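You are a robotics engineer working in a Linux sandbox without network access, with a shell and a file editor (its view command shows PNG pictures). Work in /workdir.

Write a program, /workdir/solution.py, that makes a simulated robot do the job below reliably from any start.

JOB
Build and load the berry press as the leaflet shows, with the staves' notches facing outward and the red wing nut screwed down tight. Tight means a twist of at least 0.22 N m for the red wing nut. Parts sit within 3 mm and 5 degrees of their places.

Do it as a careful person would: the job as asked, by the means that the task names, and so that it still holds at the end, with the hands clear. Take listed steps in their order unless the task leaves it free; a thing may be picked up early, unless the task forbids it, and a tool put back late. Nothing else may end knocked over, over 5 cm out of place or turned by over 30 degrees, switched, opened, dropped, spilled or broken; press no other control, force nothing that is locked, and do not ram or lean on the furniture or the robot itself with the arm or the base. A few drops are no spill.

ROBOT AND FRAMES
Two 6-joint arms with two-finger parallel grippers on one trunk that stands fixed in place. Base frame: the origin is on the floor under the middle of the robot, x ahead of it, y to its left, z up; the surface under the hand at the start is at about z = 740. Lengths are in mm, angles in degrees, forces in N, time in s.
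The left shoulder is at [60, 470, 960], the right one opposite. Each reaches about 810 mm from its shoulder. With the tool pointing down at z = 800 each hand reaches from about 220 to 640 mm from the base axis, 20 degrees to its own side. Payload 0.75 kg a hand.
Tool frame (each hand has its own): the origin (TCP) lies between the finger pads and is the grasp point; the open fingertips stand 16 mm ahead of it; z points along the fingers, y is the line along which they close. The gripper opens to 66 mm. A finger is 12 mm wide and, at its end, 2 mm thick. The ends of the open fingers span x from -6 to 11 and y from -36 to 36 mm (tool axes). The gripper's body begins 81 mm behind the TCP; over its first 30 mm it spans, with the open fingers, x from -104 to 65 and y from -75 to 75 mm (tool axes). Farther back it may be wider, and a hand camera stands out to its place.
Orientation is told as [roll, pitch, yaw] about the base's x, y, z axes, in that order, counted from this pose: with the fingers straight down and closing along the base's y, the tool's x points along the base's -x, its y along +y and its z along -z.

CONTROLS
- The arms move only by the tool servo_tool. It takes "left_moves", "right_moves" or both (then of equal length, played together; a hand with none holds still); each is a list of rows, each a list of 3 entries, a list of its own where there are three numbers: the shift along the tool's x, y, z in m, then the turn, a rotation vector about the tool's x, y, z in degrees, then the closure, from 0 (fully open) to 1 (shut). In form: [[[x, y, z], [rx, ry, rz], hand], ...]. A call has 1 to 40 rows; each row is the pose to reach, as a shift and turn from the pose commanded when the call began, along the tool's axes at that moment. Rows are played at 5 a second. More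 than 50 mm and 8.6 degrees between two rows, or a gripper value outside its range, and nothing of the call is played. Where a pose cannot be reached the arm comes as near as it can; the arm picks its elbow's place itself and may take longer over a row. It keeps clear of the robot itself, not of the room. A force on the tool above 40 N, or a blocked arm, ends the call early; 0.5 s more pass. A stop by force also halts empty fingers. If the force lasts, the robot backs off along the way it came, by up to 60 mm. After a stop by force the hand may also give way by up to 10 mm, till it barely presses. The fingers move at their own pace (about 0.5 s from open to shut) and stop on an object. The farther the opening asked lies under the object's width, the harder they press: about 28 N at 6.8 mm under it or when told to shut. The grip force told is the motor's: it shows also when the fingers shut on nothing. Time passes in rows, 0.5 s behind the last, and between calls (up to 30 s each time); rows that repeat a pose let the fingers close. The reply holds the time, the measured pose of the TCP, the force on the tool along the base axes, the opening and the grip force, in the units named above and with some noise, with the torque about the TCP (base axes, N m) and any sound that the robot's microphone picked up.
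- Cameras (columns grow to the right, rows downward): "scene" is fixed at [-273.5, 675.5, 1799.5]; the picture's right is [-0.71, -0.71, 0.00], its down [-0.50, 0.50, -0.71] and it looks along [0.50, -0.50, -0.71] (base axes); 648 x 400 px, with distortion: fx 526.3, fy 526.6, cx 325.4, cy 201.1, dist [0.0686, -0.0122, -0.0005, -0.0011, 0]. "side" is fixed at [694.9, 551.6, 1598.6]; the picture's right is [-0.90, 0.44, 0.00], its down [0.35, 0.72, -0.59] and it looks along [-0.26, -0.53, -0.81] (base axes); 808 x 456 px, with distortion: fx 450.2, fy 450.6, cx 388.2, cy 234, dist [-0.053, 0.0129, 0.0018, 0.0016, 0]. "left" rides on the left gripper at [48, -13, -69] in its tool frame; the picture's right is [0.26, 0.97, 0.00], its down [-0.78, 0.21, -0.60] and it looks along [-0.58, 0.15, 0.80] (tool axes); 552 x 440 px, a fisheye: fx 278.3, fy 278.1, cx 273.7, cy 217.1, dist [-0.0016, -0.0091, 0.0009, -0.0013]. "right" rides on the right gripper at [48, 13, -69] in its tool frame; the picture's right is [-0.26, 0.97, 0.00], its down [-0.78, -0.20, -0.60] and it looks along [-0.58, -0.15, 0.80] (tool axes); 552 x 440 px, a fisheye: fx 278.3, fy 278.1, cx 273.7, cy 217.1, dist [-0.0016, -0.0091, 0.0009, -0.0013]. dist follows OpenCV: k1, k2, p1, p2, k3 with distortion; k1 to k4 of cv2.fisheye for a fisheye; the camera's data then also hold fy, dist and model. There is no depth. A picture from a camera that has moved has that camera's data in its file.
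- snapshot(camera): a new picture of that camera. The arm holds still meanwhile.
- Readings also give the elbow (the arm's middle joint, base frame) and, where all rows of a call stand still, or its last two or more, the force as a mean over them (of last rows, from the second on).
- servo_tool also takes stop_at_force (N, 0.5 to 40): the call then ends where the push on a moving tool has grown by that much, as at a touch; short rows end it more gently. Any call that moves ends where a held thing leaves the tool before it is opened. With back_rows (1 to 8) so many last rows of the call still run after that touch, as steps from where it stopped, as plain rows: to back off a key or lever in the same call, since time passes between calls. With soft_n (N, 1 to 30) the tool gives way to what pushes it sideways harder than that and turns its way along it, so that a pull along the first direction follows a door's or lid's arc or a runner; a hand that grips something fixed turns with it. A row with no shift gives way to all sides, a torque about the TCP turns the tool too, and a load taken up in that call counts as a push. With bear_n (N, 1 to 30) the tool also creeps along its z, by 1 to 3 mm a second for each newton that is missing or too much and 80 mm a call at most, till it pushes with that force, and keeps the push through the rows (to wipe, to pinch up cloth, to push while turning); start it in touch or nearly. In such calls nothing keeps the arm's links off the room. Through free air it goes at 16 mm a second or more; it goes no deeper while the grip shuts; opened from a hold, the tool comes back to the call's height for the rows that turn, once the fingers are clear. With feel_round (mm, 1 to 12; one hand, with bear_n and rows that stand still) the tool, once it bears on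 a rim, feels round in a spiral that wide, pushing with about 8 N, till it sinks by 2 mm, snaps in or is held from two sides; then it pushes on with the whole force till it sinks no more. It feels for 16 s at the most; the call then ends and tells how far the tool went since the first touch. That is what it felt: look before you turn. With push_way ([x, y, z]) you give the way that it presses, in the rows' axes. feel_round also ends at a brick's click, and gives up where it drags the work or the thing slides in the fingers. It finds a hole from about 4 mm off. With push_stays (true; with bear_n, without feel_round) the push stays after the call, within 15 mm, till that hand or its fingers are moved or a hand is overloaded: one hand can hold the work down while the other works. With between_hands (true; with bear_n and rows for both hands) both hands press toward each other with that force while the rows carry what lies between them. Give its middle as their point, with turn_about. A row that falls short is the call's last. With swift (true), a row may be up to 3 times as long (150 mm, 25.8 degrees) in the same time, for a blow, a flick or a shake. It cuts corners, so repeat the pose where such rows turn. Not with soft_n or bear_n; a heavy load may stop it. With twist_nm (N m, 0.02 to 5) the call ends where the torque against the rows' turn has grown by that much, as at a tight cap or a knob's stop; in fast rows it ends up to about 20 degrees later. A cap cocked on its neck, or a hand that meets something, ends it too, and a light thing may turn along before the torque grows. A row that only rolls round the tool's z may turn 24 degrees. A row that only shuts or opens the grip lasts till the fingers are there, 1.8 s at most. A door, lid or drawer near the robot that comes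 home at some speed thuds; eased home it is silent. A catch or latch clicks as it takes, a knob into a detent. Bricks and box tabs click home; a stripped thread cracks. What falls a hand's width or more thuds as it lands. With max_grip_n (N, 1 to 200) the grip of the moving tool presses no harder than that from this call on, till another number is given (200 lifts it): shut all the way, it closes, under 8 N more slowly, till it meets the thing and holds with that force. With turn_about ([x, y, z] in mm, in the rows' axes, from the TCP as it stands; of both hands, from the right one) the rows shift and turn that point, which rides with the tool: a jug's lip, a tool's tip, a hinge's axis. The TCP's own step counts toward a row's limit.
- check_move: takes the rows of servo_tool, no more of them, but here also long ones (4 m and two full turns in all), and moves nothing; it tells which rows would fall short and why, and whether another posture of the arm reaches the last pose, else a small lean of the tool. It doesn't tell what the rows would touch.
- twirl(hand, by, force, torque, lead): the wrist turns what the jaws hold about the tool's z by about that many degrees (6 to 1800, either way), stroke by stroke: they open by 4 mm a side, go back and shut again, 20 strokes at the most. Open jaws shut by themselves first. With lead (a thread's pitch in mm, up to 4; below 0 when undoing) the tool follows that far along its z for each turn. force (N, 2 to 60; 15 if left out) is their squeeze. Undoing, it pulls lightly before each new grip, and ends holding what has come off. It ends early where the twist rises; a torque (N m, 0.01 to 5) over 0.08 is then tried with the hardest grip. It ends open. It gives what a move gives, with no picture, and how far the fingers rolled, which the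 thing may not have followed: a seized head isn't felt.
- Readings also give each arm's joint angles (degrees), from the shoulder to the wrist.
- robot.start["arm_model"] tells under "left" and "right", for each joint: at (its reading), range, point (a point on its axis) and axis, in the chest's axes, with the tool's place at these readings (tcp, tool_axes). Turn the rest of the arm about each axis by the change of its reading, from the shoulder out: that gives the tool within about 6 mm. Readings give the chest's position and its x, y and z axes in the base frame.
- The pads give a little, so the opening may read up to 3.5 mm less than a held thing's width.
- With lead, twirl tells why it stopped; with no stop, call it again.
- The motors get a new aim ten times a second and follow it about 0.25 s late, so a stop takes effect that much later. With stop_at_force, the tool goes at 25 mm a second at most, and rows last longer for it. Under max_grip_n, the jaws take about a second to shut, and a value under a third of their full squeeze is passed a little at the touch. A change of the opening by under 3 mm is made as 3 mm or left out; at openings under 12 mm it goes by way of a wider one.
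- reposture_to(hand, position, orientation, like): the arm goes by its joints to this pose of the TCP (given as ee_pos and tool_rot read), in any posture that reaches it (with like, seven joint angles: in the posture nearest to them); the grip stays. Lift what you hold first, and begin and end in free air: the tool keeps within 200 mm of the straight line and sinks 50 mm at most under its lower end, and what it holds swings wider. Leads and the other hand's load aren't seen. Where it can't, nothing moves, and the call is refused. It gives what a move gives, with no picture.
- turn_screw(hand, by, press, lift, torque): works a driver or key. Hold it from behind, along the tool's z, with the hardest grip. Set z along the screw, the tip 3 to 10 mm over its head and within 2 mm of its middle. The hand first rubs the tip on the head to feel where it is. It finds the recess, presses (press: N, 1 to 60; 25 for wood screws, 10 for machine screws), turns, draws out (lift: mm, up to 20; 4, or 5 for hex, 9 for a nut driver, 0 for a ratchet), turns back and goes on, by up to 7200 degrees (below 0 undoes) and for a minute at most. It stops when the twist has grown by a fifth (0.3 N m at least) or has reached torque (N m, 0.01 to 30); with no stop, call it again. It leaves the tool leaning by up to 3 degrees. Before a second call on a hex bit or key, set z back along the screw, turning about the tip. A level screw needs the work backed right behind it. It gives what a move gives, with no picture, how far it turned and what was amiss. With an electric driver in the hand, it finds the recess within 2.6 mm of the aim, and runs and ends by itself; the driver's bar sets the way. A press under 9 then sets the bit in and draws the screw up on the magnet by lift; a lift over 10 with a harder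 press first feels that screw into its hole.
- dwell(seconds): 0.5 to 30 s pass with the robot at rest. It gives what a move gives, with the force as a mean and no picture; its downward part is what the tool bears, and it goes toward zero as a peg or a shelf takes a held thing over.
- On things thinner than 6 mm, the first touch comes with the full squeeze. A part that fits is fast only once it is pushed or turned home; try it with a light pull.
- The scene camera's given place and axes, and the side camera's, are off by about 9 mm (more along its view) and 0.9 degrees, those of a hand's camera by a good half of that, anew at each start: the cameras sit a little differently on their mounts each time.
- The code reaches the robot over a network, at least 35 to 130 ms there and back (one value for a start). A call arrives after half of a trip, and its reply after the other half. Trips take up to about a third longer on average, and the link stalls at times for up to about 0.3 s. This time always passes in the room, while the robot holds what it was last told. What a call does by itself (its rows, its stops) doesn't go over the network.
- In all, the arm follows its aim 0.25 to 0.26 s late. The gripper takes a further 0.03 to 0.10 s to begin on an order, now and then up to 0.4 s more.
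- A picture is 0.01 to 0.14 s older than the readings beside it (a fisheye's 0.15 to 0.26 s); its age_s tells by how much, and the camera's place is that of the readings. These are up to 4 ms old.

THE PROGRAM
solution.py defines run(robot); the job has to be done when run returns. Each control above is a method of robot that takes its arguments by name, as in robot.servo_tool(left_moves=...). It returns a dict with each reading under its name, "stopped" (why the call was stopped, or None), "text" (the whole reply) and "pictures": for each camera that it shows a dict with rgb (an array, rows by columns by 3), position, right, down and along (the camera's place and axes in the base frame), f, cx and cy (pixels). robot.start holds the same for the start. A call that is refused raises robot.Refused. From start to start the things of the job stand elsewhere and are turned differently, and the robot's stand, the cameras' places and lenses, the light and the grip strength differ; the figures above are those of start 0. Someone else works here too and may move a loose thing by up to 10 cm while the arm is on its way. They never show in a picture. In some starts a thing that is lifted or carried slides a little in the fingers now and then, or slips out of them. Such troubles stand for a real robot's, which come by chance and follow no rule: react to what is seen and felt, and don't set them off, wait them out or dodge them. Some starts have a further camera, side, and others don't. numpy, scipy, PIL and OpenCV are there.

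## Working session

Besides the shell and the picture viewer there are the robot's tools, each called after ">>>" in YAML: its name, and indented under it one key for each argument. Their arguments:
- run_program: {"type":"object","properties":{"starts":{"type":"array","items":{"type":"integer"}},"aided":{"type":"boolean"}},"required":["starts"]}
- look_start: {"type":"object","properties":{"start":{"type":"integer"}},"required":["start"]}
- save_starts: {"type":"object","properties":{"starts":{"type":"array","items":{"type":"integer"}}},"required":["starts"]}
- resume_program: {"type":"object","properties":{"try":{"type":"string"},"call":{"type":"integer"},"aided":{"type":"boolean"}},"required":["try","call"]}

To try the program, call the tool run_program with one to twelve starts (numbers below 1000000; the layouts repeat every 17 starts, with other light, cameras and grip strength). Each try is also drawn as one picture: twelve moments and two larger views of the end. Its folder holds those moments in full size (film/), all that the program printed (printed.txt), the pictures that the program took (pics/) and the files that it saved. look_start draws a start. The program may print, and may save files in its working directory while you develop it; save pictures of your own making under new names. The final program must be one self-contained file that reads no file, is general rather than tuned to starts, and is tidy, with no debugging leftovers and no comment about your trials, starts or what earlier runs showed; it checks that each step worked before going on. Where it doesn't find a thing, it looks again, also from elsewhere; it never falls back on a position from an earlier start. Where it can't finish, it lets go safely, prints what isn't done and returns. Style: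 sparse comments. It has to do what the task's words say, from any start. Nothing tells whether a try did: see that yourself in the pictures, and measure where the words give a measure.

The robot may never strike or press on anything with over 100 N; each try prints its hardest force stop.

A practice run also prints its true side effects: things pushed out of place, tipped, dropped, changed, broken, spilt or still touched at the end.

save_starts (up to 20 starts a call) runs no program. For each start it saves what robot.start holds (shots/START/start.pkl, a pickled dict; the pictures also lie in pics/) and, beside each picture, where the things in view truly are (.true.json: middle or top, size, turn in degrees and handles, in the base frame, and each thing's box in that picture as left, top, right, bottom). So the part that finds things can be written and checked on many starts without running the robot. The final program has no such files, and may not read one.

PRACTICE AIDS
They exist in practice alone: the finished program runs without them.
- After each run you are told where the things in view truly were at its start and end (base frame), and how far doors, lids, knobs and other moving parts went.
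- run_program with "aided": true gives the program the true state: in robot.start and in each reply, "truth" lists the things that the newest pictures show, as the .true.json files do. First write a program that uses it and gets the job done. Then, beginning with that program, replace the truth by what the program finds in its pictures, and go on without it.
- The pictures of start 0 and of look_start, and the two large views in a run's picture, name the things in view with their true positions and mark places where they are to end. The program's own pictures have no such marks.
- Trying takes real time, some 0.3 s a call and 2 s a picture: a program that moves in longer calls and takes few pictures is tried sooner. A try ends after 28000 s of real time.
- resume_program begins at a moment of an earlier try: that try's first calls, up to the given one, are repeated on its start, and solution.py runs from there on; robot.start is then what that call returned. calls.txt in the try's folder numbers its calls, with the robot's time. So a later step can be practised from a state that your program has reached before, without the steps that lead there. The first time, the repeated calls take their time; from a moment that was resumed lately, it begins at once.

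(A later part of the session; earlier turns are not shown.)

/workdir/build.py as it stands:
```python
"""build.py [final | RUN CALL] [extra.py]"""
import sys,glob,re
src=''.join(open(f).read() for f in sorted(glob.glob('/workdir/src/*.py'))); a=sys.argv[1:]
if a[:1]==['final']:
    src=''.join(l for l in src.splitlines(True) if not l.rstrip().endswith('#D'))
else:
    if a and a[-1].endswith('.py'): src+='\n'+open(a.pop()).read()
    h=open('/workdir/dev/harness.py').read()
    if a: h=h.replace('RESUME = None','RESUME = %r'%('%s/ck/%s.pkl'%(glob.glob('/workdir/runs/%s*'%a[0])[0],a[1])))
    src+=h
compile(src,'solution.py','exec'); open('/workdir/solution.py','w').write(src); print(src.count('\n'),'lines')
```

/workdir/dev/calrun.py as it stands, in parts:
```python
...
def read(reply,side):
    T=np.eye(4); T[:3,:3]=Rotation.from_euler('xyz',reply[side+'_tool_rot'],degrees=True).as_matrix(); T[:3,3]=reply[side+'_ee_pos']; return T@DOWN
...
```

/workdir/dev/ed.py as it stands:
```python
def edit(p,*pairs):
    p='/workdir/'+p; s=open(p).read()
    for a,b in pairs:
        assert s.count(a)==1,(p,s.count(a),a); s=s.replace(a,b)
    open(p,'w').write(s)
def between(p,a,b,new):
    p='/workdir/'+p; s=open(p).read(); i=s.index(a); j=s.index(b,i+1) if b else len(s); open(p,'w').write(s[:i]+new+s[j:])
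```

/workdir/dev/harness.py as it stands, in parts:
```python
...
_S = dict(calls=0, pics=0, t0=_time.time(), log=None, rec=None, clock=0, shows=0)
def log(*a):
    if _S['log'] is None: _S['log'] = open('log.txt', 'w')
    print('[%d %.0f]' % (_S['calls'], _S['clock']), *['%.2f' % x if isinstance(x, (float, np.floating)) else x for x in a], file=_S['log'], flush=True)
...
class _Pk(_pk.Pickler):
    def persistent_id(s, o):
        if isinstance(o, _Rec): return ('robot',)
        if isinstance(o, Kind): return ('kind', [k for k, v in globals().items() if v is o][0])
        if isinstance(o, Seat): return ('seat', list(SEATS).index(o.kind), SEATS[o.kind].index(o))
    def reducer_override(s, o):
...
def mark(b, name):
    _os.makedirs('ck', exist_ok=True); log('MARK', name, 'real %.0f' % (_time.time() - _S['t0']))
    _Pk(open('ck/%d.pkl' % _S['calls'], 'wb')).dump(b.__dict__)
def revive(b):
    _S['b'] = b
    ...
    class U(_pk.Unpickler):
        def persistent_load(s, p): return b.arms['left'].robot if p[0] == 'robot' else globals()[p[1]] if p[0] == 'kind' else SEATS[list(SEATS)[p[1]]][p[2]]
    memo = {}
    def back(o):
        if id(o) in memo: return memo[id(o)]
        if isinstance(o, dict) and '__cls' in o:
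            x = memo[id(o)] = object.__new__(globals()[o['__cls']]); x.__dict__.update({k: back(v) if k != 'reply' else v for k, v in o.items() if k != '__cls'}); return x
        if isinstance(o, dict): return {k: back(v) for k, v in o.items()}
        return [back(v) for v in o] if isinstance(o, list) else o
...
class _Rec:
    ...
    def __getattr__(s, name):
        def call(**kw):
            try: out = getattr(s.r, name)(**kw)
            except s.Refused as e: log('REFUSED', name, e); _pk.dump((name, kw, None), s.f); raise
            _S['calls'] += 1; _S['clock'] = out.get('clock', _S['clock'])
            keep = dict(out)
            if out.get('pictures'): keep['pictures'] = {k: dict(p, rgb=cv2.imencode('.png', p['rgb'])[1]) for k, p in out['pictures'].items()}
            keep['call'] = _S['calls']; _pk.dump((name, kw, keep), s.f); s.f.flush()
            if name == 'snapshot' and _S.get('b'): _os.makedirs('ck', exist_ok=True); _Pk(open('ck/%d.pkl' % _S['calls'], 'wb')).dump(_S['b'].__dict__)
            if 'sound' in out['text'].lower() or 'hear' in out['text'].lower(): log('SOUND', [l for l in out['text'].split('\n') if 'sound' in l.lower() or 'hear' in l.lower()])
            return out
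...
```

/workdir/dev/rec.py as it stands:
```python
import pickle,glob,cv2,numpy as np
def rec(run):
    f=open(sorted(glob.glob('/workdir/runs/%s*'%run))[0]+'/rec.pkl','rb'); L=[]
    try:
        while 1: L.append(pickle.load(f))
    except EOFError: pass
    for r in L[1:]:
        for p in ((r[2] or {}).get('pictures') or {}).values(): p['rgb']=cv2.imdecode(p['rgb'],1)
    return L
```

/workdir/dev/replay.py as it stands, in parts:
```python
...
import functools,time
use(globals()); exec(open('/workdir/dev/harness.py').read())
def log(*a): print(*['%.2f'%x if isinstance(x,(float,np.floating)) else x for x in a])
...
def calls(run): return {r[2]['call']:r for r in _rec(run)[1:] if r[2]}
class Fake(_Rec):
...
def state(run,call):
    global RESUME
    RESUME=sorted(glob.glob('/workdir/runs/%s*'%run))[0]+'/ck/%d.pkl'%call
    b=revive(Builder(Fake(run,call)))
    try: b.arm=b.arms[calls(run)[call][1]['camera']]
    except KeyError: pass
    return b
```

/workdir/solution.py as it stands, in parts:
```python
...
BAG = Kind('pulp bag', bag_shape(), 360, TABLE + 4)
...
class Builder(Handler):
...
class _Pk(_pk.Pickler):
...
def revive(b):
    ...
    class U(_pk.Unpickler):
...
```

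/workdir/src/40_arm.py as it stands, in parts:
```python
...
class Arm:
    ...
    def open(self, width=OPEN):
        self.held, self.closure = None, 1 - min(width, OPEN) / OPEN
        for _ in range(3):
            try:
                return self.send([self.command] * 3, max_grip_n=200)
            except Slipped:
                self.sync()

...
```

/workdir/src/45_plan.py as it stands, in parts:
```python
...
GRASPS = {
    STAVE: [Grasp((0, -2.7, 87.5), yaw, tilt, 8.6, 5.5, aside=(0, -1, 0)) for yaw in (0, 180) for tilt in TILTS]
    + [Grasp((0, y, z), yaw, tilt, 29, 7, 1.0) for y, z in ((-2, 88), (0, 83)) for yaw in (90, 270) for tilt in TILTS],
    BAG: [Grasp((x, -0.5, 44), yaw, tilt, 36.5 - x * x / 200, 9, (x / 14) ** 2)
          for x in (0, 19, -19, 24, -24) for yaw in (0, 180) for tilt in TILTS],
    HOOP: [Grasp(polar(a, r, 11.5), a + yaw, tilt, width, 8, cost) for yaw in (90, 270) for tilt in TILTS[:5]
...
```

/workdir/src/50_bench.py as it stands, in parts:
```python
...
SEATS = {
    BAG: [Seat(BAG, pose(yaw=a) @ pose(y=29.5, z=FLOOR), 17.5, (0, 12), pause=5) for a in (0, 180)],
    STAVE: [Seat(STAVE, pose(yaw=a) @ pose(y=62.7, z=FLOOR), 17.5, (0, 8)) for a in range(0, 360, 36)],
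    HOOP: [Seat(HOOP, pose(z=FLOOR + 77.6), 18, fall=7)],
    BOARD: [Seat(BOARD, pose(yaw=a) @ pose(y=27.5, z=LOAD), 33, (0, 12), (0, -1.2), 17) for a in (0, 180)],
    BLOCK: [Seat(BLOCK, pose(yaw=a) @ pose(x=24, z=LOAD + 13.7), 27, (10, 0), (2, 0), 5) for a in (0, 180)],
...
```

>>> run_program:
  starts: [17,19,20,25,27,33]

```text
start 17: the program ran to its end; ended at 116 s after 59 calls; force stops 0; side effects: bp bag1 is still touched; bp bag1 does not stay where it was left; picture: runs/021_start17/film.png
truly, at the start (base frame, mm): press base middle [372.0, 18.0, 848.0], turned -84.0 degrees; oak stave middle [458.0, 373.0, 795.0], turned -63.0 degrees; oak stave middle [479.0, 334.0, 795.0], turned -63.0 degrees; oak stave middle [499.0, 295.0, 795.0], turned -63.0 degrees; oak stave middle [519.0, 255.0, 795.0], turned -63.0 degrees; oak stave middle [539.0, 216.0, 795.0], turned -63.0 degrees; oak stave middle [512.0, 400.0, 795.0], turned -63.0 degrees; oak stave middle [532.0, 361.0, 795.0], turned -63.0 degrees; oak stave middle [552.0, 322.0, 795.0], turned -63.0 degrees; oak stave middle [572.0, 283.0, 795.0], turned -63.0 degrees; oak stave middle [592.0, 244.0, 795.0], turned -63.0 degrees; green hoop middle [291.0, 272.0, 748.0], turned -82.0 degrees; pulp bag middle [336.0, -188.0, 775.0], turned -89.0 degrees; half board middle [301.0, -461.0, 760.0], turned -73.0 degrees; press block middle [383.0, -319.0, 758.0], turned 79.0 degrees; pulp bag middle [266.0, -189.0, 775.0], turned 91.0 degrees
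truly, at the end (base frame, mm): press base middle [321.0, 66.0, 848.0], turned -83.0 degrees; oak stave middle [458.0, 373.0, 795.0], turned -63.0 degrees; oak stave middle [479.0, 334.0, 795.0], turned -63.0 degrees; oak stave middle [499.0, 295.0, 795.0], turned -63.0 degrees; oak stave middle [519.0, 255.0, 795.0], turned -63.0 degrees; oak stave middle [539.0, 216.0, 795.0], turned -63.0 degrees; oak stave middle [512.0, 400.0, 795.0], turned -63.0 degrees; oak stave middle [532.0, 361.0, 795.0], turned -63.0 degrees; oak stave middle [552.0, 322.0, 795.0], turned -63.0 degrees; oak stave middle [572.0, 283.0, 795.0], turned -63.0 degrees; oak stave middle [592.0, 244.0, 795.0], turned -63.0 degrees; green hoop middle [291.0, 272.0, 748.0], turned -82.0 degrees; pulp bag middle [336.0, -188.0, 775.0], turned -89.0 degrees; half board middle [301.0, -461.0, 760.0], turned -73.0 degrees; press block middle [383.0, -319.0, 758.0], turned 79.0 degrees; pulp bag middle [375.0, 66.0, 848.0], turned -83.0 degrees
_pickle.PicklingError: Can't pickle <class '<run_path>.Grasp'>: import of module '<run_path>' failed

start 19: the program ran to its end; ended at 111 s after 59 calls; force stops 0; side effects: none; picture: runs/021_start19/film.png
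truly, at the start (base frame, mm): press base middle [453.0, 164.0, 848.0], turned -84.0 degrees; oak stave middle [494.0, 549.0, 795.0], turned -91.0 degrees; oak stave middle [493.0, 505.0, 795.0], turned -91.0 degrees; oak stave middle [492.0, 461.0, 795.0], turned -91.0 degrees; oak stave middle [491.0, 417.0, 795.0], turned -91.0 degrees; oak stave middle [490.0, 373.0, 795.0], turned -91.0 degrees; oak stave middle [554.0, 548.0, 795.0], turned -91.0 degrees; oak stave middle [553.0, 504.0, 795.0], turned -91.0 degrees; oak stave middle [552.0, 460.0, 795.0], turned -91.0 degrees; oak stave middle [551.0, 416.0, 795.0], turned -91.0 degrees; oak stave middle [550.0, 372.0, 795.0], turned -91.0 degrees; green hoop middle [336.0, 445.0, 748.0], turned -89.0 degrees; pulp bag middle [336.0, -64.0, 775.0], turned -104.0 degrees; half board middle [371.0, -217.0, 760.0], turned -83.0 degrees; press block middle [484.0, 3.0, 758.0], turned 132.0 degrees; pulp bag middle [268.0, -47.0, 775.0], turned 76.0 degrees
truly, at the end (base frame, mm): press base middle [439.0, 174.0, 848.0], turned -83.0 degrees; oak stave middle [494.0, 549.0, 795.0], turned -91.0 degrees; oak stave middle [493.0, 505.0, 795.0], turned -91.0 degrees; oak stave middle [492.0, 461.0, 795.0], turned -91.0 degrees; oak stave middle [491.0, 417.0, 795.0], turned -91.0 degrees; oak stave middle [490.0, 373.0, 795.0], turned -91.0 degrees; oak stave middle [554.0, 548.0, 795.0], turned -91.0 degrees; oak stave middle [553.0, 504.0, 795.0], turned -91.0 degrees; oak stave middle [552.0, 460.0, 795.0], turned -91.0 degrees; oak stave middle [551.0, 416.0, 795.0], turned -91.0 degrees; oak stave middle [550.0, 372.0, 795.0], turned -91.0 degrees; green hoop middle [336.0, 445.0, 748.0], turned -89.0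 degrees; pulp bag middle [406.0, -113.0, 771.0], turned -122.0 degrees; half board middle [371.0, -217.0, 760.0], turned -83.0 degrees; press block middle [484.0, 3.0, 758.0], turned 132.0 degrees; pulp bag middle [268.0, -47.0, 775.0], turned 76.0 degrees
_pickle.PicklingError: Can't pickle <class '<run_path>.Grasp'>: import of module '<run_path>' failed

start 20: the program ran to its end; ended at 140 s after 77 calls; force stops 1, the hardest at 40 N; side effects: bp bag1 is still touched; bp bag1 does not stay where it was left; picture: runs/021_start20/film.png
truly, at the start (base frame, mm): press base middle [378.0, -57.0, 848.0], turned -89.0 degrees; oak stave middle [531.0, 282.0, 795.0], turned -90.0 degrees; oak stave middle [531.0, 238.0, 795.0], turned -90.0 degrees; oak stave middle [531.0, 194.0, 795.0], turned -90.0 degrees; oak stave middle [531.0, 150.0, 795.0], turned -90.0 degrees; oak stave middle [531.0, 106.0, 795.0], turned -90.0 degrees; oak stave middle [591.0, 282.0, 795.0], turned -90.0 degrees; oak stave middle [591.0, 238.0, 795.0], turned -90.0 degrees; oak stave middle [591.0, 194.0, 795.0], turned -90.0 degrees; oak stave middle [591.0, 150.0, 795.0], turned -90.0 degrees; oak stave middle [591.0, 106.0, 795.0], turned -90.0 degrees; green hoop middle [372.0, 237.0, 748.0], turned -99.0 degrees; pulp bag middle [423.0, -265.0, 775.0], turned -85.0 degrees; half board middle [264.0, -538.0, 760.0], turned 87.0 degrees; press block middle [590.0, -11.0, 758.0], turned 23.0 degrees; pulp bag middle [353.0, -271.0, 775.0], turned 95.0 degrees
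truly, at the end (base frame, mm): press base middle [305.0, 38.0, 848.0], turned -89.0 degrees; oak stave middle [531.0, 282.0, 795.0], turned -90.0 degrees; oak stave middle [531.0, 238.0, 795.0], turned -90.0 degrees; oak stave middle [531.0, 194.0, 795.0], turned -90.0 degrees; oak stave middle [531.0, 150.0, 795.0], turned -90.0 degrees; oak stave middle [531.0, 106.0, 795.0], turned -90.0 degrees; oak stave middle [591.0, 282.0, 795.0], turned -90.0 degrees; oak stave middle [591.0, 238.0, 795.0], turned -90.0 degrees; oak stave middle [591.0, 194.0, 795.0], turned -90.0 degrees; oak stave middle [591.0, 150.0, 795.0], turned -90.0 degrees; oak stave middle [591.0, 106.0, 795.0], turned -90.0 degrees; green hoop middle [372.0, 237.0, 748.0], turned -99.0 degrees; pulp bag middle [423.0, -265.0, 775.0], turned -85.0 degrees; half board middle [264.0, -538.0, 760.0], turned 87.0 degrees; press block middle [590.0, -11.0, 758.0], turned 23.0 degrees; pulp bag middle [357.0, 38.0, 849.0], turned -89.0 degrees
_pickle.PicklingError: Can't pickle <class '<run_path>.Grasp'>: import of module '<run_path>' failed

start 25: the program ran to its end; ended at 103 s after 54 calls; force stops 0; side effects: bp bag0 is still touched; bp bag0 does not stay where it was left; picture: runs/021_start25/film.png
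truly, at the start (base frame, mm): press base middle [456.0, 134.0, 848.0], turned -88.0 degrees; oak stave middle [557.0, 459.0, 795.0], turned -95.0 degrees; oak stave middle [554.0, 415.0, 795.0], turned -95.0 degrees; oak stave middle [550.0, 371.0, 795.0], turned -95.0 degrees; oak stave middle [547.0, 327.0, 795.0], turned -95.0 degrees; oak stave middle [543.0, 284.0, 795.0], turned -95.0 degrees; oak stave middle [617.0, 454.0, 795.0], turned -95.0 degrees; oak stave middle [614.0, 410.0, 795.0], turned -95.0 degrees; oak stave middle [610.0, 366.0, 795.0], turned -95.0 degrees; oak stave middle [607.0, 323.0, 795.0], turned -95.0 degrees; oak stave middle [603.0, 279.0, 795.0], turned -95.0 degrees; green hoop middle [415.0, 388.0, 748.0], turned -87.0 degrees; pulp bag middle [421.0, -117.0, 775.0], turned -87.0 degrees; half board middle [359.0, -314.0, 760.0], turned -92.0 degrees; press block middle [594.0, -76.0, 758.0], turned 89.0 degrees; pulp bag middle [351.0, -121.0, 775.0], turned 93.0 degrees
truly, at the end (base frame, mm): press base middle [432.0, 153.0, 848.0], turned -87.0 degrees; oak stave middle [557.0, 459.0, 795.0], turned -95.0 degrees; oak stave middle [554.0, 415.0, 795.0], turned -95.0 degrees; oak stave middle [550.0, 371.0, 795.0], turned -95.0 degrees; oak stave middle [547.0, 327.0, 795.0], turned -95.0 degrees; oak stave middle [543.0, 284.0, 795.0], turned -95.0 degrees; oak stave middle [617.0, 454.0, 795.0], turned -95.0 degrees; oak stave middle [614.0, 410.0, 795.0], turned -95.0 degrees; oak stave middle [610.0, 366.0, 795.0], turned -95.0 degrees; oak stave middle [607.0, 323.0, 795.0], turned -95.0 degrees; oak stave middle [603.0, 279.0, 795.0], turned -95.0 degrees; green hoop middle [415.0, 388.0, 748.0], turned -87.0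 degrees; pulp bag middle [478.0, 159.0, 852.0], turned -90.0 degrees; half board middle [359.0, -314.0, 760.0], turned -92.0 degrees; press block middle [594.0, -76.0, 758.0], turned 89.0 degrees; pulp bag middle [351.0, -121.0, 775.0], turned 93.0 degrees
_pickle.PicklingError: Can't pickle <class '<run_path>.Grasp'>: import of module '<run_path>' failed

start 27: the program ran to its end; ended at 72 s after 39 calls; force stops 0; side effects: bp hoop is still touched; picture: runs/021_start27/film.png
truly, at the start (base frame, mm): press base middle [415.0, -19.0, 848.0], turned -96.0 degrees; oak stave middle [541.0, 371.0, 795.0], turned -110.0 degrees; oak stave middle [526.0, 329.0, 795.0], turned -110.0 degrees; oak stave middle [511.0, 288.0, 795.0], turned -110.0 degrees; oak stave middle [497.0, 247.0, 795.0], turned -110.0 degrees; oak stave middle [482.0, 205.0, 795.0], turned -110.0 degrees; oak stave middle [598.0, 351.0, 795.0], turned -110.0 degrees; oak stave middle [583.0, 309.0, 795.0], turned -110.0 degrees; oak stave middle [568.0, 268.0, 795.0], turned -110.0 degrees; oak stave middle [553.0, 226.0, 795.0], turned -110.0 degrees; oak stave middle [538.0, 185.0, 795.0], turned -110.0 degrees; green hoop middle [361.0, 201.0, 748.0], turned -89.0 degrees; pulp bag middle [404.0, -219.0, 775.0], turned -92.0 degrees; half board middle [505.0, -501.0, 760.0], turned 159.0 degrees; press block middle [628.0, -226.0, 758.0], turned -2.0 degrees; pulp bag middle [334.0, -216.0, 775.0], turned 88.0 degrees
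truly, at the end (base frame, mm): press base middle [415.0, -19.0, 848.0], turned -96.0 degrees; oak stave middle [541.0, 371.0, 795.0], turned -110.0 degrees; oak stave middle [526.0, 329.0, 795.0], turned -110.0 degrees; oak stave middle [511.0, 288.0, 795.0], turned -110.0 degrees; oak stave middle [497.0, 247.0, 795.0], turned -110.0 degrees; oak stave middle [482.0, 205.0, 795.0], turned -110.0 degrees; oak stave middle [598.0, 351.0, 795.0], turned -110.0 degrees; oak stave middle [583.0, 309.0, 795.0], turned -110.0 degrees; oak stave middle [568.0, 268.0, 795.0], turned -110.0 degrees; oak stave middle [553.0, 226.0, 795.0], turned -110.0 degrees; oak stave middle [538.0, 185.0, 795.0], turned -110.0 degrees; green hoop middle [400.0, 317.0, 765.0], turned -135.0 degrees; pulp bag middle [404.0, -219.0, 775.0], turned -92.0 degrees; half board middle [505.0, -501.0, 760.0], turned 159.0 degrees; press block middle [628.0, -226.0, 758.0], turned -2.0 degrees; pulp bag middle [334.0, -216.0, 775.0], turned 88.0 degrees
_pickle.PicklingError: Can't pickle <class '<run_path>.Grasp'>: import of module '<run_path>' failed

start 33: the program ran to its end; ended at 107 s after 58 calls; force stops 0; side effects: bp bag0 is still touched; picture: runs/021_start33/film.png
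truly, at the start (base frame, mm): press base middle [341.0, -31.0, 848.0], turned -89.0 degrees; oak stave middle [484.0, 341.0, 795.0], turned -122.0 degrees; oak stave middle [461.0, 304.0, 795.0], turned -122.0 degrees; oak stave middle [437.0, 266.0, 795.0], turned -122.0 degrees; oak stave middle [414.0, 229.0, 795.0], turned -122.0 degrees; oak stave middle [391.0, 191.0, 795.0], turned -122.0 degrees; oak stave middle [535.0, 310.0, 795.0], turned -122.0 degrees; oak stave middle [512.0, 272.0, 795.0], turned -122.0 degrees; oak stave middle [489.0, 235.0, 795.0], turned -122.0 degrees; oak stave middle [466.0, 197.0, 795.0], turned -122.0 degrees; oak stave middle [442.0, 160.0, 795.0], turned -122.0 degrees; green hoop middle [247.0, 248.0, 748.0], turned -104.0 degrees; pulp bag middle [299.0, -260.0, 775.0], turned -93.0 degrees; half board middle [238.0, -477.0, 760.0], turned -73.0 degrees; press block middle [443.0, -427.0, 758.0], turned 111.0 degrees; pulp bag middle [229.0, -256.0, 775.0], turned 87.0 degrees
truly, at the end (base frame, mm): press base middle [297.0, 45.0, 848.0], turned -89.0 degrees; oak stave middle [484.0, 341.0, 795.0], turned -122.0 degrees; oak stave middle [461.0, 304.0, 795.0], turned -122.0 degrees; oak stave middle [437.0, 266.0, 795.0], turned -122.0 degrees; oak stave middle [414.0, 229.0, 795.0], turned -122.0 degrees; oak stave middle [391.0, 191.0, 795.0], turned -122.0 degrees; oak stave middle [535.0, 310.0, 795.0], turned -122.0 degrees; oak stave middle [512.0, 272.0, 795.0], turned -122.0 degrees; oak stave middle [489.0, 235.0, 795.0], turned -122.0 degrees; oak stave middle [466.0, 197.0, 795.0], turned -122.0 degrees; oak stave middle [442.0, 160.0, 795.0], turned -122.0 degrees; green hoop middle [247.0, 248.0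, 748.0], turned -104.0 degrees; pulp bag middle [341.0, 47.0, 846.0], turned -85.0 degrees; half board middle [238.0, -477.0, 760.0], turned -73.0 degrees; press block middle [443.0, -427.0, 758.0], turned 111.0 degrees; pulp bag middle [230.0, -256.0, 775.0], turned 87.0 degrees
_pickle.PicklingError: Can't pickle <class '<run_path>.Grasp'>: import of module '<run_path>' failed
```

```bash
cd /workdir/dev; cat > e1.py <<'E'
from ed import *
edit('dev/harness.py',("        if isinstance(o, Seat): return","        if isinstance(o, Grasp): return ('grasp', *[(list(GRASPS).index(k), v.index(o)) for k, v in GRASPS.items() if o in v][0])\n        if isinstance(o, Seat): return"),
("if p[0] == 'kind' else SEATS","if p[0] == 'kind' else GRASPS[list(GRASPS)[p[1]]][p[2]] if p[0] == 'grasp' else SEATS"),
("    _Pk(open('ck/%d.pkl' % _S['calls'], 'wb')).dump(b.__dict__)\n","    _keep(b)\ndef _keep(b):\n    try: _os.makedirs('ck', exist_ok=True); _Pk(open('ck/%d.pkl' % _S['calls'], 'wb')).dump(b.__dict__)\n    except Exception as e: log('NOKEEP', e)\n"),
("_os.makedirs('ck', exist_ok=True); _Pk(open('ck/%d.pkl' % _S['calls'], 'wb')).dump(_S['b'].__dict__)","_keep(_S['b'])"),
("if isinstance(o, dict): return {k: back(v) for k, v in o.items()}","if isinstance(o, Counter): return o\n        if isinstance(o, dict): return {k: back(v) for k, v in o.items()}"))
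E
python3 e1.py; cd ..; ./lg 021_start19 | grep -v "found\|group\|drag" | sed -n '5,22p'; echo; ./lg 021_start20 | grep -v "found\|group" | sed -n '4,40p'
```

```text
[30 34] base at [472.5 167.4 740 0 0 -82.9] awkward 105.12 shift left [-16.1 11.8 0]
[31 60] arrived [-0.3 0.9 -0.8 0.1 -0.1 -0.2]
[35 64] settled [0.2 0.9 -0.3 0.1 0.1 0]
[37 68] rim [0.9 -1.3 0.9 -0.3 -0.2 -1]
[44 79] place base 0.76 True [-0.5 1.3 0 0 0 0.5]
[44 79] base at [457.9 177.5 740 0 0 -82.4] awkward 7.00 shift None None
[44 79] MARK draw_base real 123
[44 79] plan pulp bag 0 cost 6.5 11 [94, 94]
[44 79] move left 48 lean 24 [351.3 -70.4 744] [487.1 181.3 790] True
[46 88] arrived [1.1 -0.5 3 0 -0.2 0]
[47 88] sight pulp bag score 0.78 merit 0.59 [-2.4 -2 0 0 0 -1.1] [1.7 -3.1 3.6 -0.1 -0.3 0.1]
[48 90] settled [-0.1 -0.6 1.6 -0.2 0 0.1]
[49 92] settled [0.1 -1.3 1.6 -0.3 0 -0.2]
[50 93] gripped 36.00 34.70 15.80 [0.1 0 -1.8 0 0.1 0.2]
[52 98] SOUND ['heard: thud']
[52 98] STOPPED stopped in row 8 (left hand): the held thing left the tool; the commanded pose is now the measured one
[52 98] RECOVER pulp bag held dropped [366.7 -30.4 1020.8] 0.00
[56 104] LOST pulp bag [361.3 -55.1 744]

[30 32] MARK survey real 87
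[30 32] base at [391.1 -58.1 740 0 0 -88.4] awkward 105.28 shift left [-74 94.4 0]
[31 58] arrived [0.3 0.4 0.1 0.1 0.2 0]
[35 62] settled [0 -0.3 1.3 0 0 0.1]
[37 66] rim [1.6 -0.1 5.8 -0.4 -0.1 0.1]
[38 68] drag [-2.3 3.8 0.1 -2.8 -1.8 -0.3] [-10 12 -13.2] 7.60 [19.2 -29.8 -5.3]
[39 70] drag [-12.5 17.9 0.6 -3.5 -2.3 -0.3] [-12.2 13.5 -15.9] 7.60 [19 -28.3 -3.4]
[40 72] drag [-22.6 32.7 0.8 -3.9 -2.5 -0.2] [-14.6 14.3 -18.1] 7.60 [19.3 -28.5 -2.9]
[41 74] drag [-32.3 46.1 1.4 -4.3 -2.7 0] [-17.8 16.3 -18.9] 7.60 [20.1 -27.2 0.6]
[42 76] drag [-44.1 60.4 2.4 -4.4 -2.8 0.3] [-19 17.1 -20] 7.30 [18.4 -26.2 0.9]
[43 78] STOPPED stopped in row 7 (left hand): the held thing left the tool; the commanded pose is now the measured one
[43 78] drag [-73.8 85.8 -5.5 -1.8 -1.2 -0.1] [0 0 -2.5] 0.00 [-0.8 0.4 -0.5]
[48 85] place base 0.75 True [21.8 -14.1 0 0 0 0.6]
[48 85] base at [339.1 13.6 740 0 0 -87.8] awkward 105.35 shift left [-20.6 21.8 0]
[50 88] arrived [-0.4 -0.5 -0.2 0 0 0.2]
[54 93] settled [-0.4 -0.3 -0.1 0.3 0.1 0.3]
[56 96] rim [0.8 -2.1 2.8 -0.3 -0.2 1.6]
[57 98] drag [-0.7 1.9 -0.1 -2.9 -1.7 1.2] [-13 12.6 -14.1] 6.60 [15.8 -27.4 -7.4]
[58 100] drag [-8.7 14.9 0.2 -3.9 -2.2 0.7] [-19.2 13.7 -15.2] 6.60 [18.4 -25.4 -0.6]
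[59 103] drag [-16.8 22.8 -0.2 -3.9 -2.4 1.1] [-23 12.8 -15.2] 6.60 [20.1 -23.5 0.2]
[61 106] STOPPED stopped in row 1 (left hand): the force on the tool passed its limit at 40 N (the readings are from after the stop); the commanded po
[66 112] place base 0.76 True [-2.1 -1.6 0 0 0 -0.9]
[66 112] base at [320.2 34.8 740 0 0 -88.7] awkward 1.80 shift None None
[66 112] MARK draw_base real 157
[66 112] plan pulp bag 0 cost 6.3 22 [90, 90]
[66 112] move right 21 lean 24 [361.7 -273.3 744] [349.7 35.4 790] True
[67 118] arrived [-0.2 0.8 6 0.3 -1.2 -0.1]
[68 122] arrived [1.3 3.8 -0.5 0.3 -0.3 0.2]
[69 122] sight pulp bag score 0.71 merit 0.62 [0 2.9 0 0 0 -0.2] [1.7 0.4 3.6 -0.2 0.5 0]
[71 125] settled [0.7 -0.1 1.3 -0.4 -0.7 -0.1]
[72 127] settled [-0.6 -1.2 -1.1 -0.1 0 0.1]
[73 128] gripped 36.00 34.70 16.00 [0.9 0.3 0 0.1 -0.2 -0.2]
[76 140] arrived [1.3 1.7 -2.8 -0.2 0 0.4]
[77 140] Traceback (most recent call last):
_pickle.PicklingError: Can't pickle <class '<run_path>.Grasp'>: import of module '<run_path>' failed
[77 140] END real 180
```

```bash
cd /workdir; for r in 018_start0 019_start7 018_start12 017_start0 017_start5 017_start6 016_start0 015_start0; do echo == $r; ./lg $r 'move|gripped|STOPPED|RECOVER' | grep -B2 -A1 "left the tool" | cut -c1-120 | head -12; done; echo; grep -h "move" runs/01[7-9]*/log.txt runs/021*/log.txt | wc -l;  grep -h -A1 "plan pulp" runs/01[7-9]*/log.txt runs/021*/log.txt | grep move | awk '{print int($5/18)}' | sort | uniq -c;  grep -h "gripped" runs/01[7-9]*/log.txt runs/021*/log.txt | wc -l
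```

```text
== 018_start0
[131 195] move right 86 lean 35 [341.4 -187.1 744] [304.1 64.8 790] True
[137 207] gripped 35.60 33.62 16.00 [1.1 -1.2 -0.1 0.1 -0.2 0]
[139 211] STOPPED stopped in row 5 (right hand): the held thing left the tool; the commanded pose is now the measured on
[139 211] RECOVER pulp bag held dropped [333.8 -144.3 888.3] 0.00
== 019_start7
[77 128] move right 21 lean 24 [229.3 -279 744] [339.7 43.5 790] True
[84 144] gripped 36.10 34.70 15.80 [0.8 0 -0.6 -0.1 -0.2 0]
[86 148] STOPPED stopped in row 4 (right hand): the held thing left the tool; the commanded pose is now the measured one
[86 148] RECOVER pulp bag held dropped [240.3 -254.8 923.5] 0.00
== 018_start12
[320 472] move left 9 lean 0 [528.7 240.7 748] [342.7 23.5 790] True
[327 486] gripped 7.40 8.60 25.30 [-0.4 0.8 0.7 0.3 0.6 0]
[329 490] STOPPED stopped in row 3 (left hand): the held thing left the tool; the commanded pose is now the measured one
[329 490] RECOVER stave held dropped [530.2 239.4 942.4] 0.00
== 017_start0
== 017_start5
[261 393] move left 0 lean 2 [516.8 522.1 748] [406.7 224.8 790] True
[267 402] gripped 7.60 8.60 21.90 [-0.2 0 0 -0.2 0 -0.1]
[268 404] STOPPED stopped in row 6 (left hand): the held thing left the tool; the commanded pose is now the measured one
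== 017_start6
== 016_start0
== 015_start0

214
      5 0
     18 1
      2 2
     15 3
     49 4
196
```

```bash
cd /workdir/dev; cat > t2.py <<'E'
from replay import *
for run,k,side in (('018_start0',139,'right'),('019_start7',86,'right'),('021_start19',52,'left'),('018_start12',329,'left')):
    C=calls(run)
    print(run,[(C[j][2]['clock'],C[j][2][side+'_gripper_width'],C[j][2][side+'_grasp_force'],int(C[j][2][side+'_ee_pos'][2]),len(C[j][1].get(side+'_moves',[]))) for j in range(k-2,k+1)])
E
python3 t2.py; cat cl.py | head -20; cat ov.py
```

```text
018_start0 [(207.4, 35.6, 16.0, 787, 3), (208.8, 35.6, 16.6, 805, 4), (211.0, 0.0, 7.0, 882, 27)]
019_start7 [(144.5, 36.1, 15.8, 788, 3), (146.1, 36.1, 15.7, 809, 5), (148.5, 0.0, 21.3, 919, 36)]
021_start19 [(93.1, 36.0, 15.8, 783, 3), (94.7, 36.0, 16.6, 796, 5), (97.6, 0.0, 20.6, 1011, 22)]
018_start12 [(486.2, 7.4, 25.3, 843, 3), (487.8, 7.4, 25.3, 860, 5), (489.6, 0.0, 19.6, 941, 20)]
"""cl.py RUN a b : compact readings of calls a..b"""
import pickle,glob,sys,numpy as np
np.set_printoptions(precision=1,suppress=True,linewidth=200)
def head(run):
    f=open(sorted(glob.glob('/workdir/runs/%s*'%run))[0]+'/rec.pkl','rb')
    try:
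        while 1:
            r=pickle.load(f)
            if isinstance(r,tuple) and r[2]: r[2].pop('pictures',None); yield r
    except EOFError: pass
if __name__=='__main__':
  a,b=int(sys.argv[2]),int(sys.argv[3])
  for name,kw,o in head(sys.argv[1]):
    if o['call']>b: break
    if o['call']>=a:
        s=kw.get('hand') or kw.get('camera') or ('left' if 'left_moves' in kw else 'right'); m=kw.get(s+'_moves')
        if name=='snapshot': print(o['call'],'snap',s); continue
        f=lambda v,p=0:' '.join('%.*f'%(p,x) for x in v)
        print(o['call'],'%.0f'%o['clock'],s[0],name[:5],('%d rows to %s | %s | %.2f'%(len(m),f(np.array(m[-1][0])*1000),f(m[-1][1]),m[-1][2])) if m else '', {k:v for k,v in kw.items() if 'moves' not in k and k not in('hand','position','orientation')} or '','->',f(o[s+'_ee_pos'],1),'|',f(o[s+'_tool_rot']),'F',f(o[s+'_force']),'T',f(o[s+'_wrist_torque'],2),'w',o[s+'_gripper_width'],o[s+'_grasp_force'],(o['stopped'] or '')[:int(sys.argv[4]) if len(sys.argv)>4 else 60])
"""ov.py RUN cols scale name... [CROP=l,t,r,b env, in 2x px]"""
import sys,glob,os,cv2
from tools import grid
d=sorted(glob.glob('/workdir/runs/%s*'%sys.argv[1]))[0]; s=float(sys.argv[3]); L=[]
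crop=[int(x) for x in os.environ.get('CROP','100,200,1004,880').split(',')]
for n in sys.argv[4:]:
    for f in sorted(glob.glob(f'{d}/ov/{int(n):03d}_*'))[-1:]:
        a=cv2.imread(f)[crop[1]:crop[3],crop[0]:crop[2]]; a=cv2.resize(a,None,fx=s,fy=s,interpolation=cv2.INTER_AREA); cv2.putText(a,n,(4,14),0,.5,(0,255,255)); L.append(a)
if os.path.exists('/workdir/tmp/a.png'): os.remove('/workdir/tmp/a.png')
grid(L,int(sys.argv[2]))
```

View /workdir/runs/021_start19/film.png

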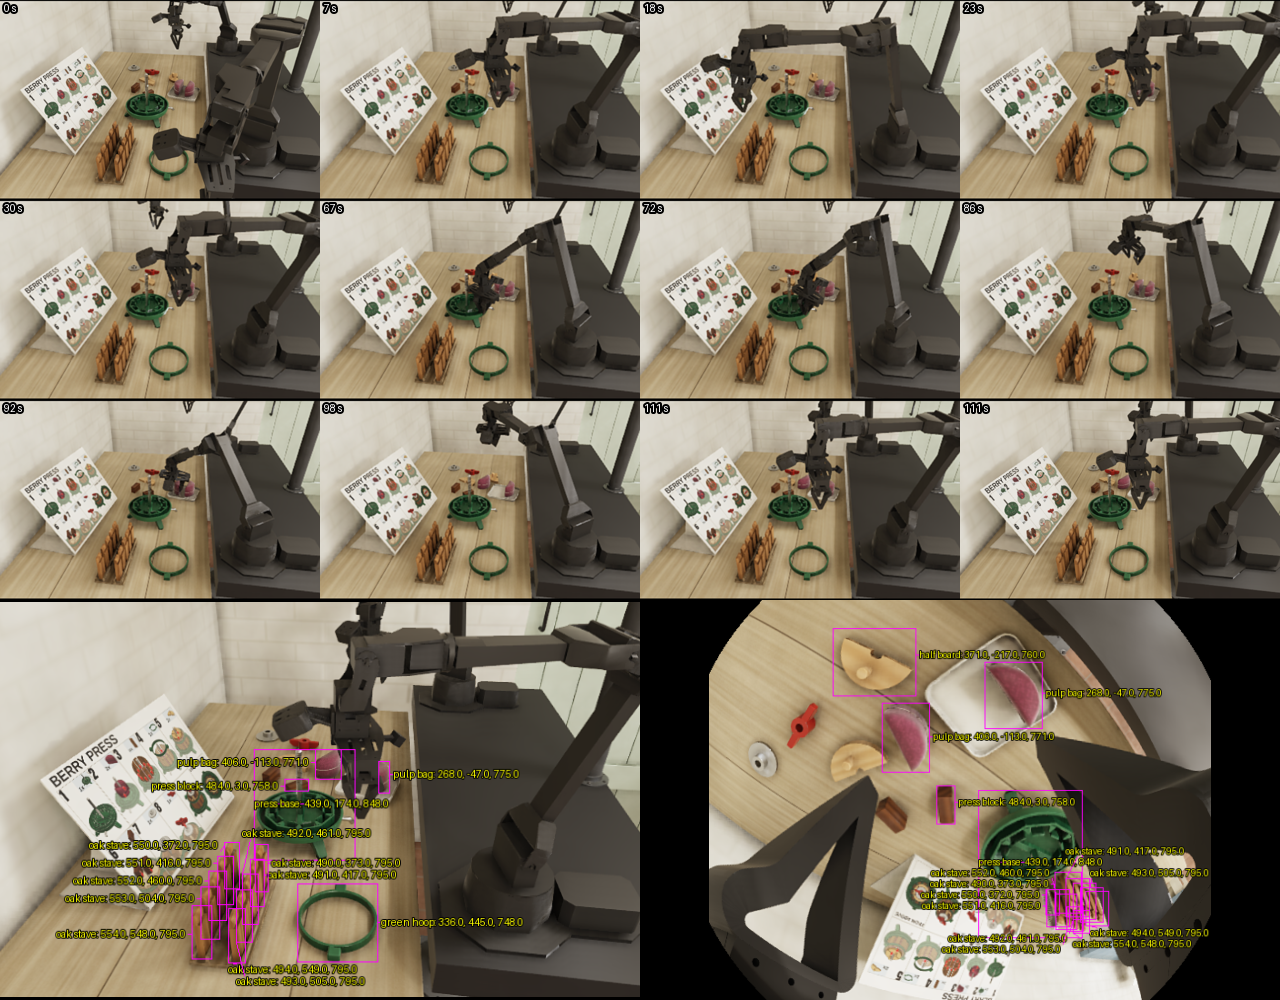

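```bash
cd /workdir; python3 build.py; cd dev; cat > t2.py <<'E'
from replay import *
import replay
b=state('021_start19',47); b.arm.grasp=GRASPS[BAG][3]; t=b.things[0]; t.failures['left',GRASPS[BAG][3]]+=1
os.chdir('/workdir/tmp'); _S['calls']=1; _keep(b); replay.RESUME='/workdir/tmp/ck/1.pkl'; c=revive(Builder(Fake('021_start19',47))); print(c.things[0].failures, c.arms['left'].grasp is GRASPS[BAG][3])
E
python3 t2.py; python3 -m pyflakes ../solution.py 2>&1 | head
```

```text
1945 lines
python3.13: No module named pyflakesTraceback (most recent call last):
  File "/workdir/dev/t2.py", line 4, in <module>
    os.chdir('/workdir/tmp'); _S['calls']=1; _keep(b); replay.RESUME='/workdir/tmp/ck/1.pkl'; c=revive(Builder(Fake('021_start19',47))); print(c.things[0].failures, c.arms['left'].grasp is GRASPS[BAG][3])
                              ^^
NameError: name '_S' is not defined
```

```bash
cd /workdir/dev; sed -i 's/_S\[/replay._S[/; s/_keep(b)/replay._keep(b)/' t2.py; python3 t2.py; cat > names.py <<'E'
"""undefined / unused names and attributes in solution.py"""
import ast,builtins,sys,re
src=open('/workdir/solution.py').read(); t=ast.parse(src)
D=set(dir(builtins)); U=set(); A=set(); AU=set()
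for n in ast.walk(t):
    if isinstance(n,ast.Name): (U if isinstance(n.ctx,ast.Load) else D).add(n.id)
    elif isinstance(n,(ast.FunctionDef,ast.ClassDef)): D.add(n.name); A.add(n.name)
    elif isinstance(n,ast.arg): D.add(n.arg)
    elif isinstance(n,ast.alias): D.add((n.asname or n.name).split('.')[0])
    elif isinstance(n,ast.ExceptHandler) and n.name: D.add(n.name)
    elif isinstance(n,ast.Attribute):
        if isinstance(n.ctx,ast.Store): A.add(n.attr)
        else:
            AU.add(n.attr)
            if isinstance(n.value,ast.Name) and n.value.id in('self','arm','thing','seat','view','body','kind','grasp','nut','relief'): U.add('.'+n.attr)
print('undefined',sorted(u for u in U if (u[1:] not in A|D if u[0]=='.' else u not in D)))
print('unused',sorted(d for d in (D|A)-U-AU-set(dir(builtins)) if d[0]!='_'))
E
python3 names.py
```

```text
Counter({('left', <replay.Grasp object at 0x7f170b7c2ac0>): 1}) True
undefined ['.__dict__', '.passed']
unused ['EX', 'camera_pose', 'persistent_id', 'persistent_load', 'reducer_override']
```

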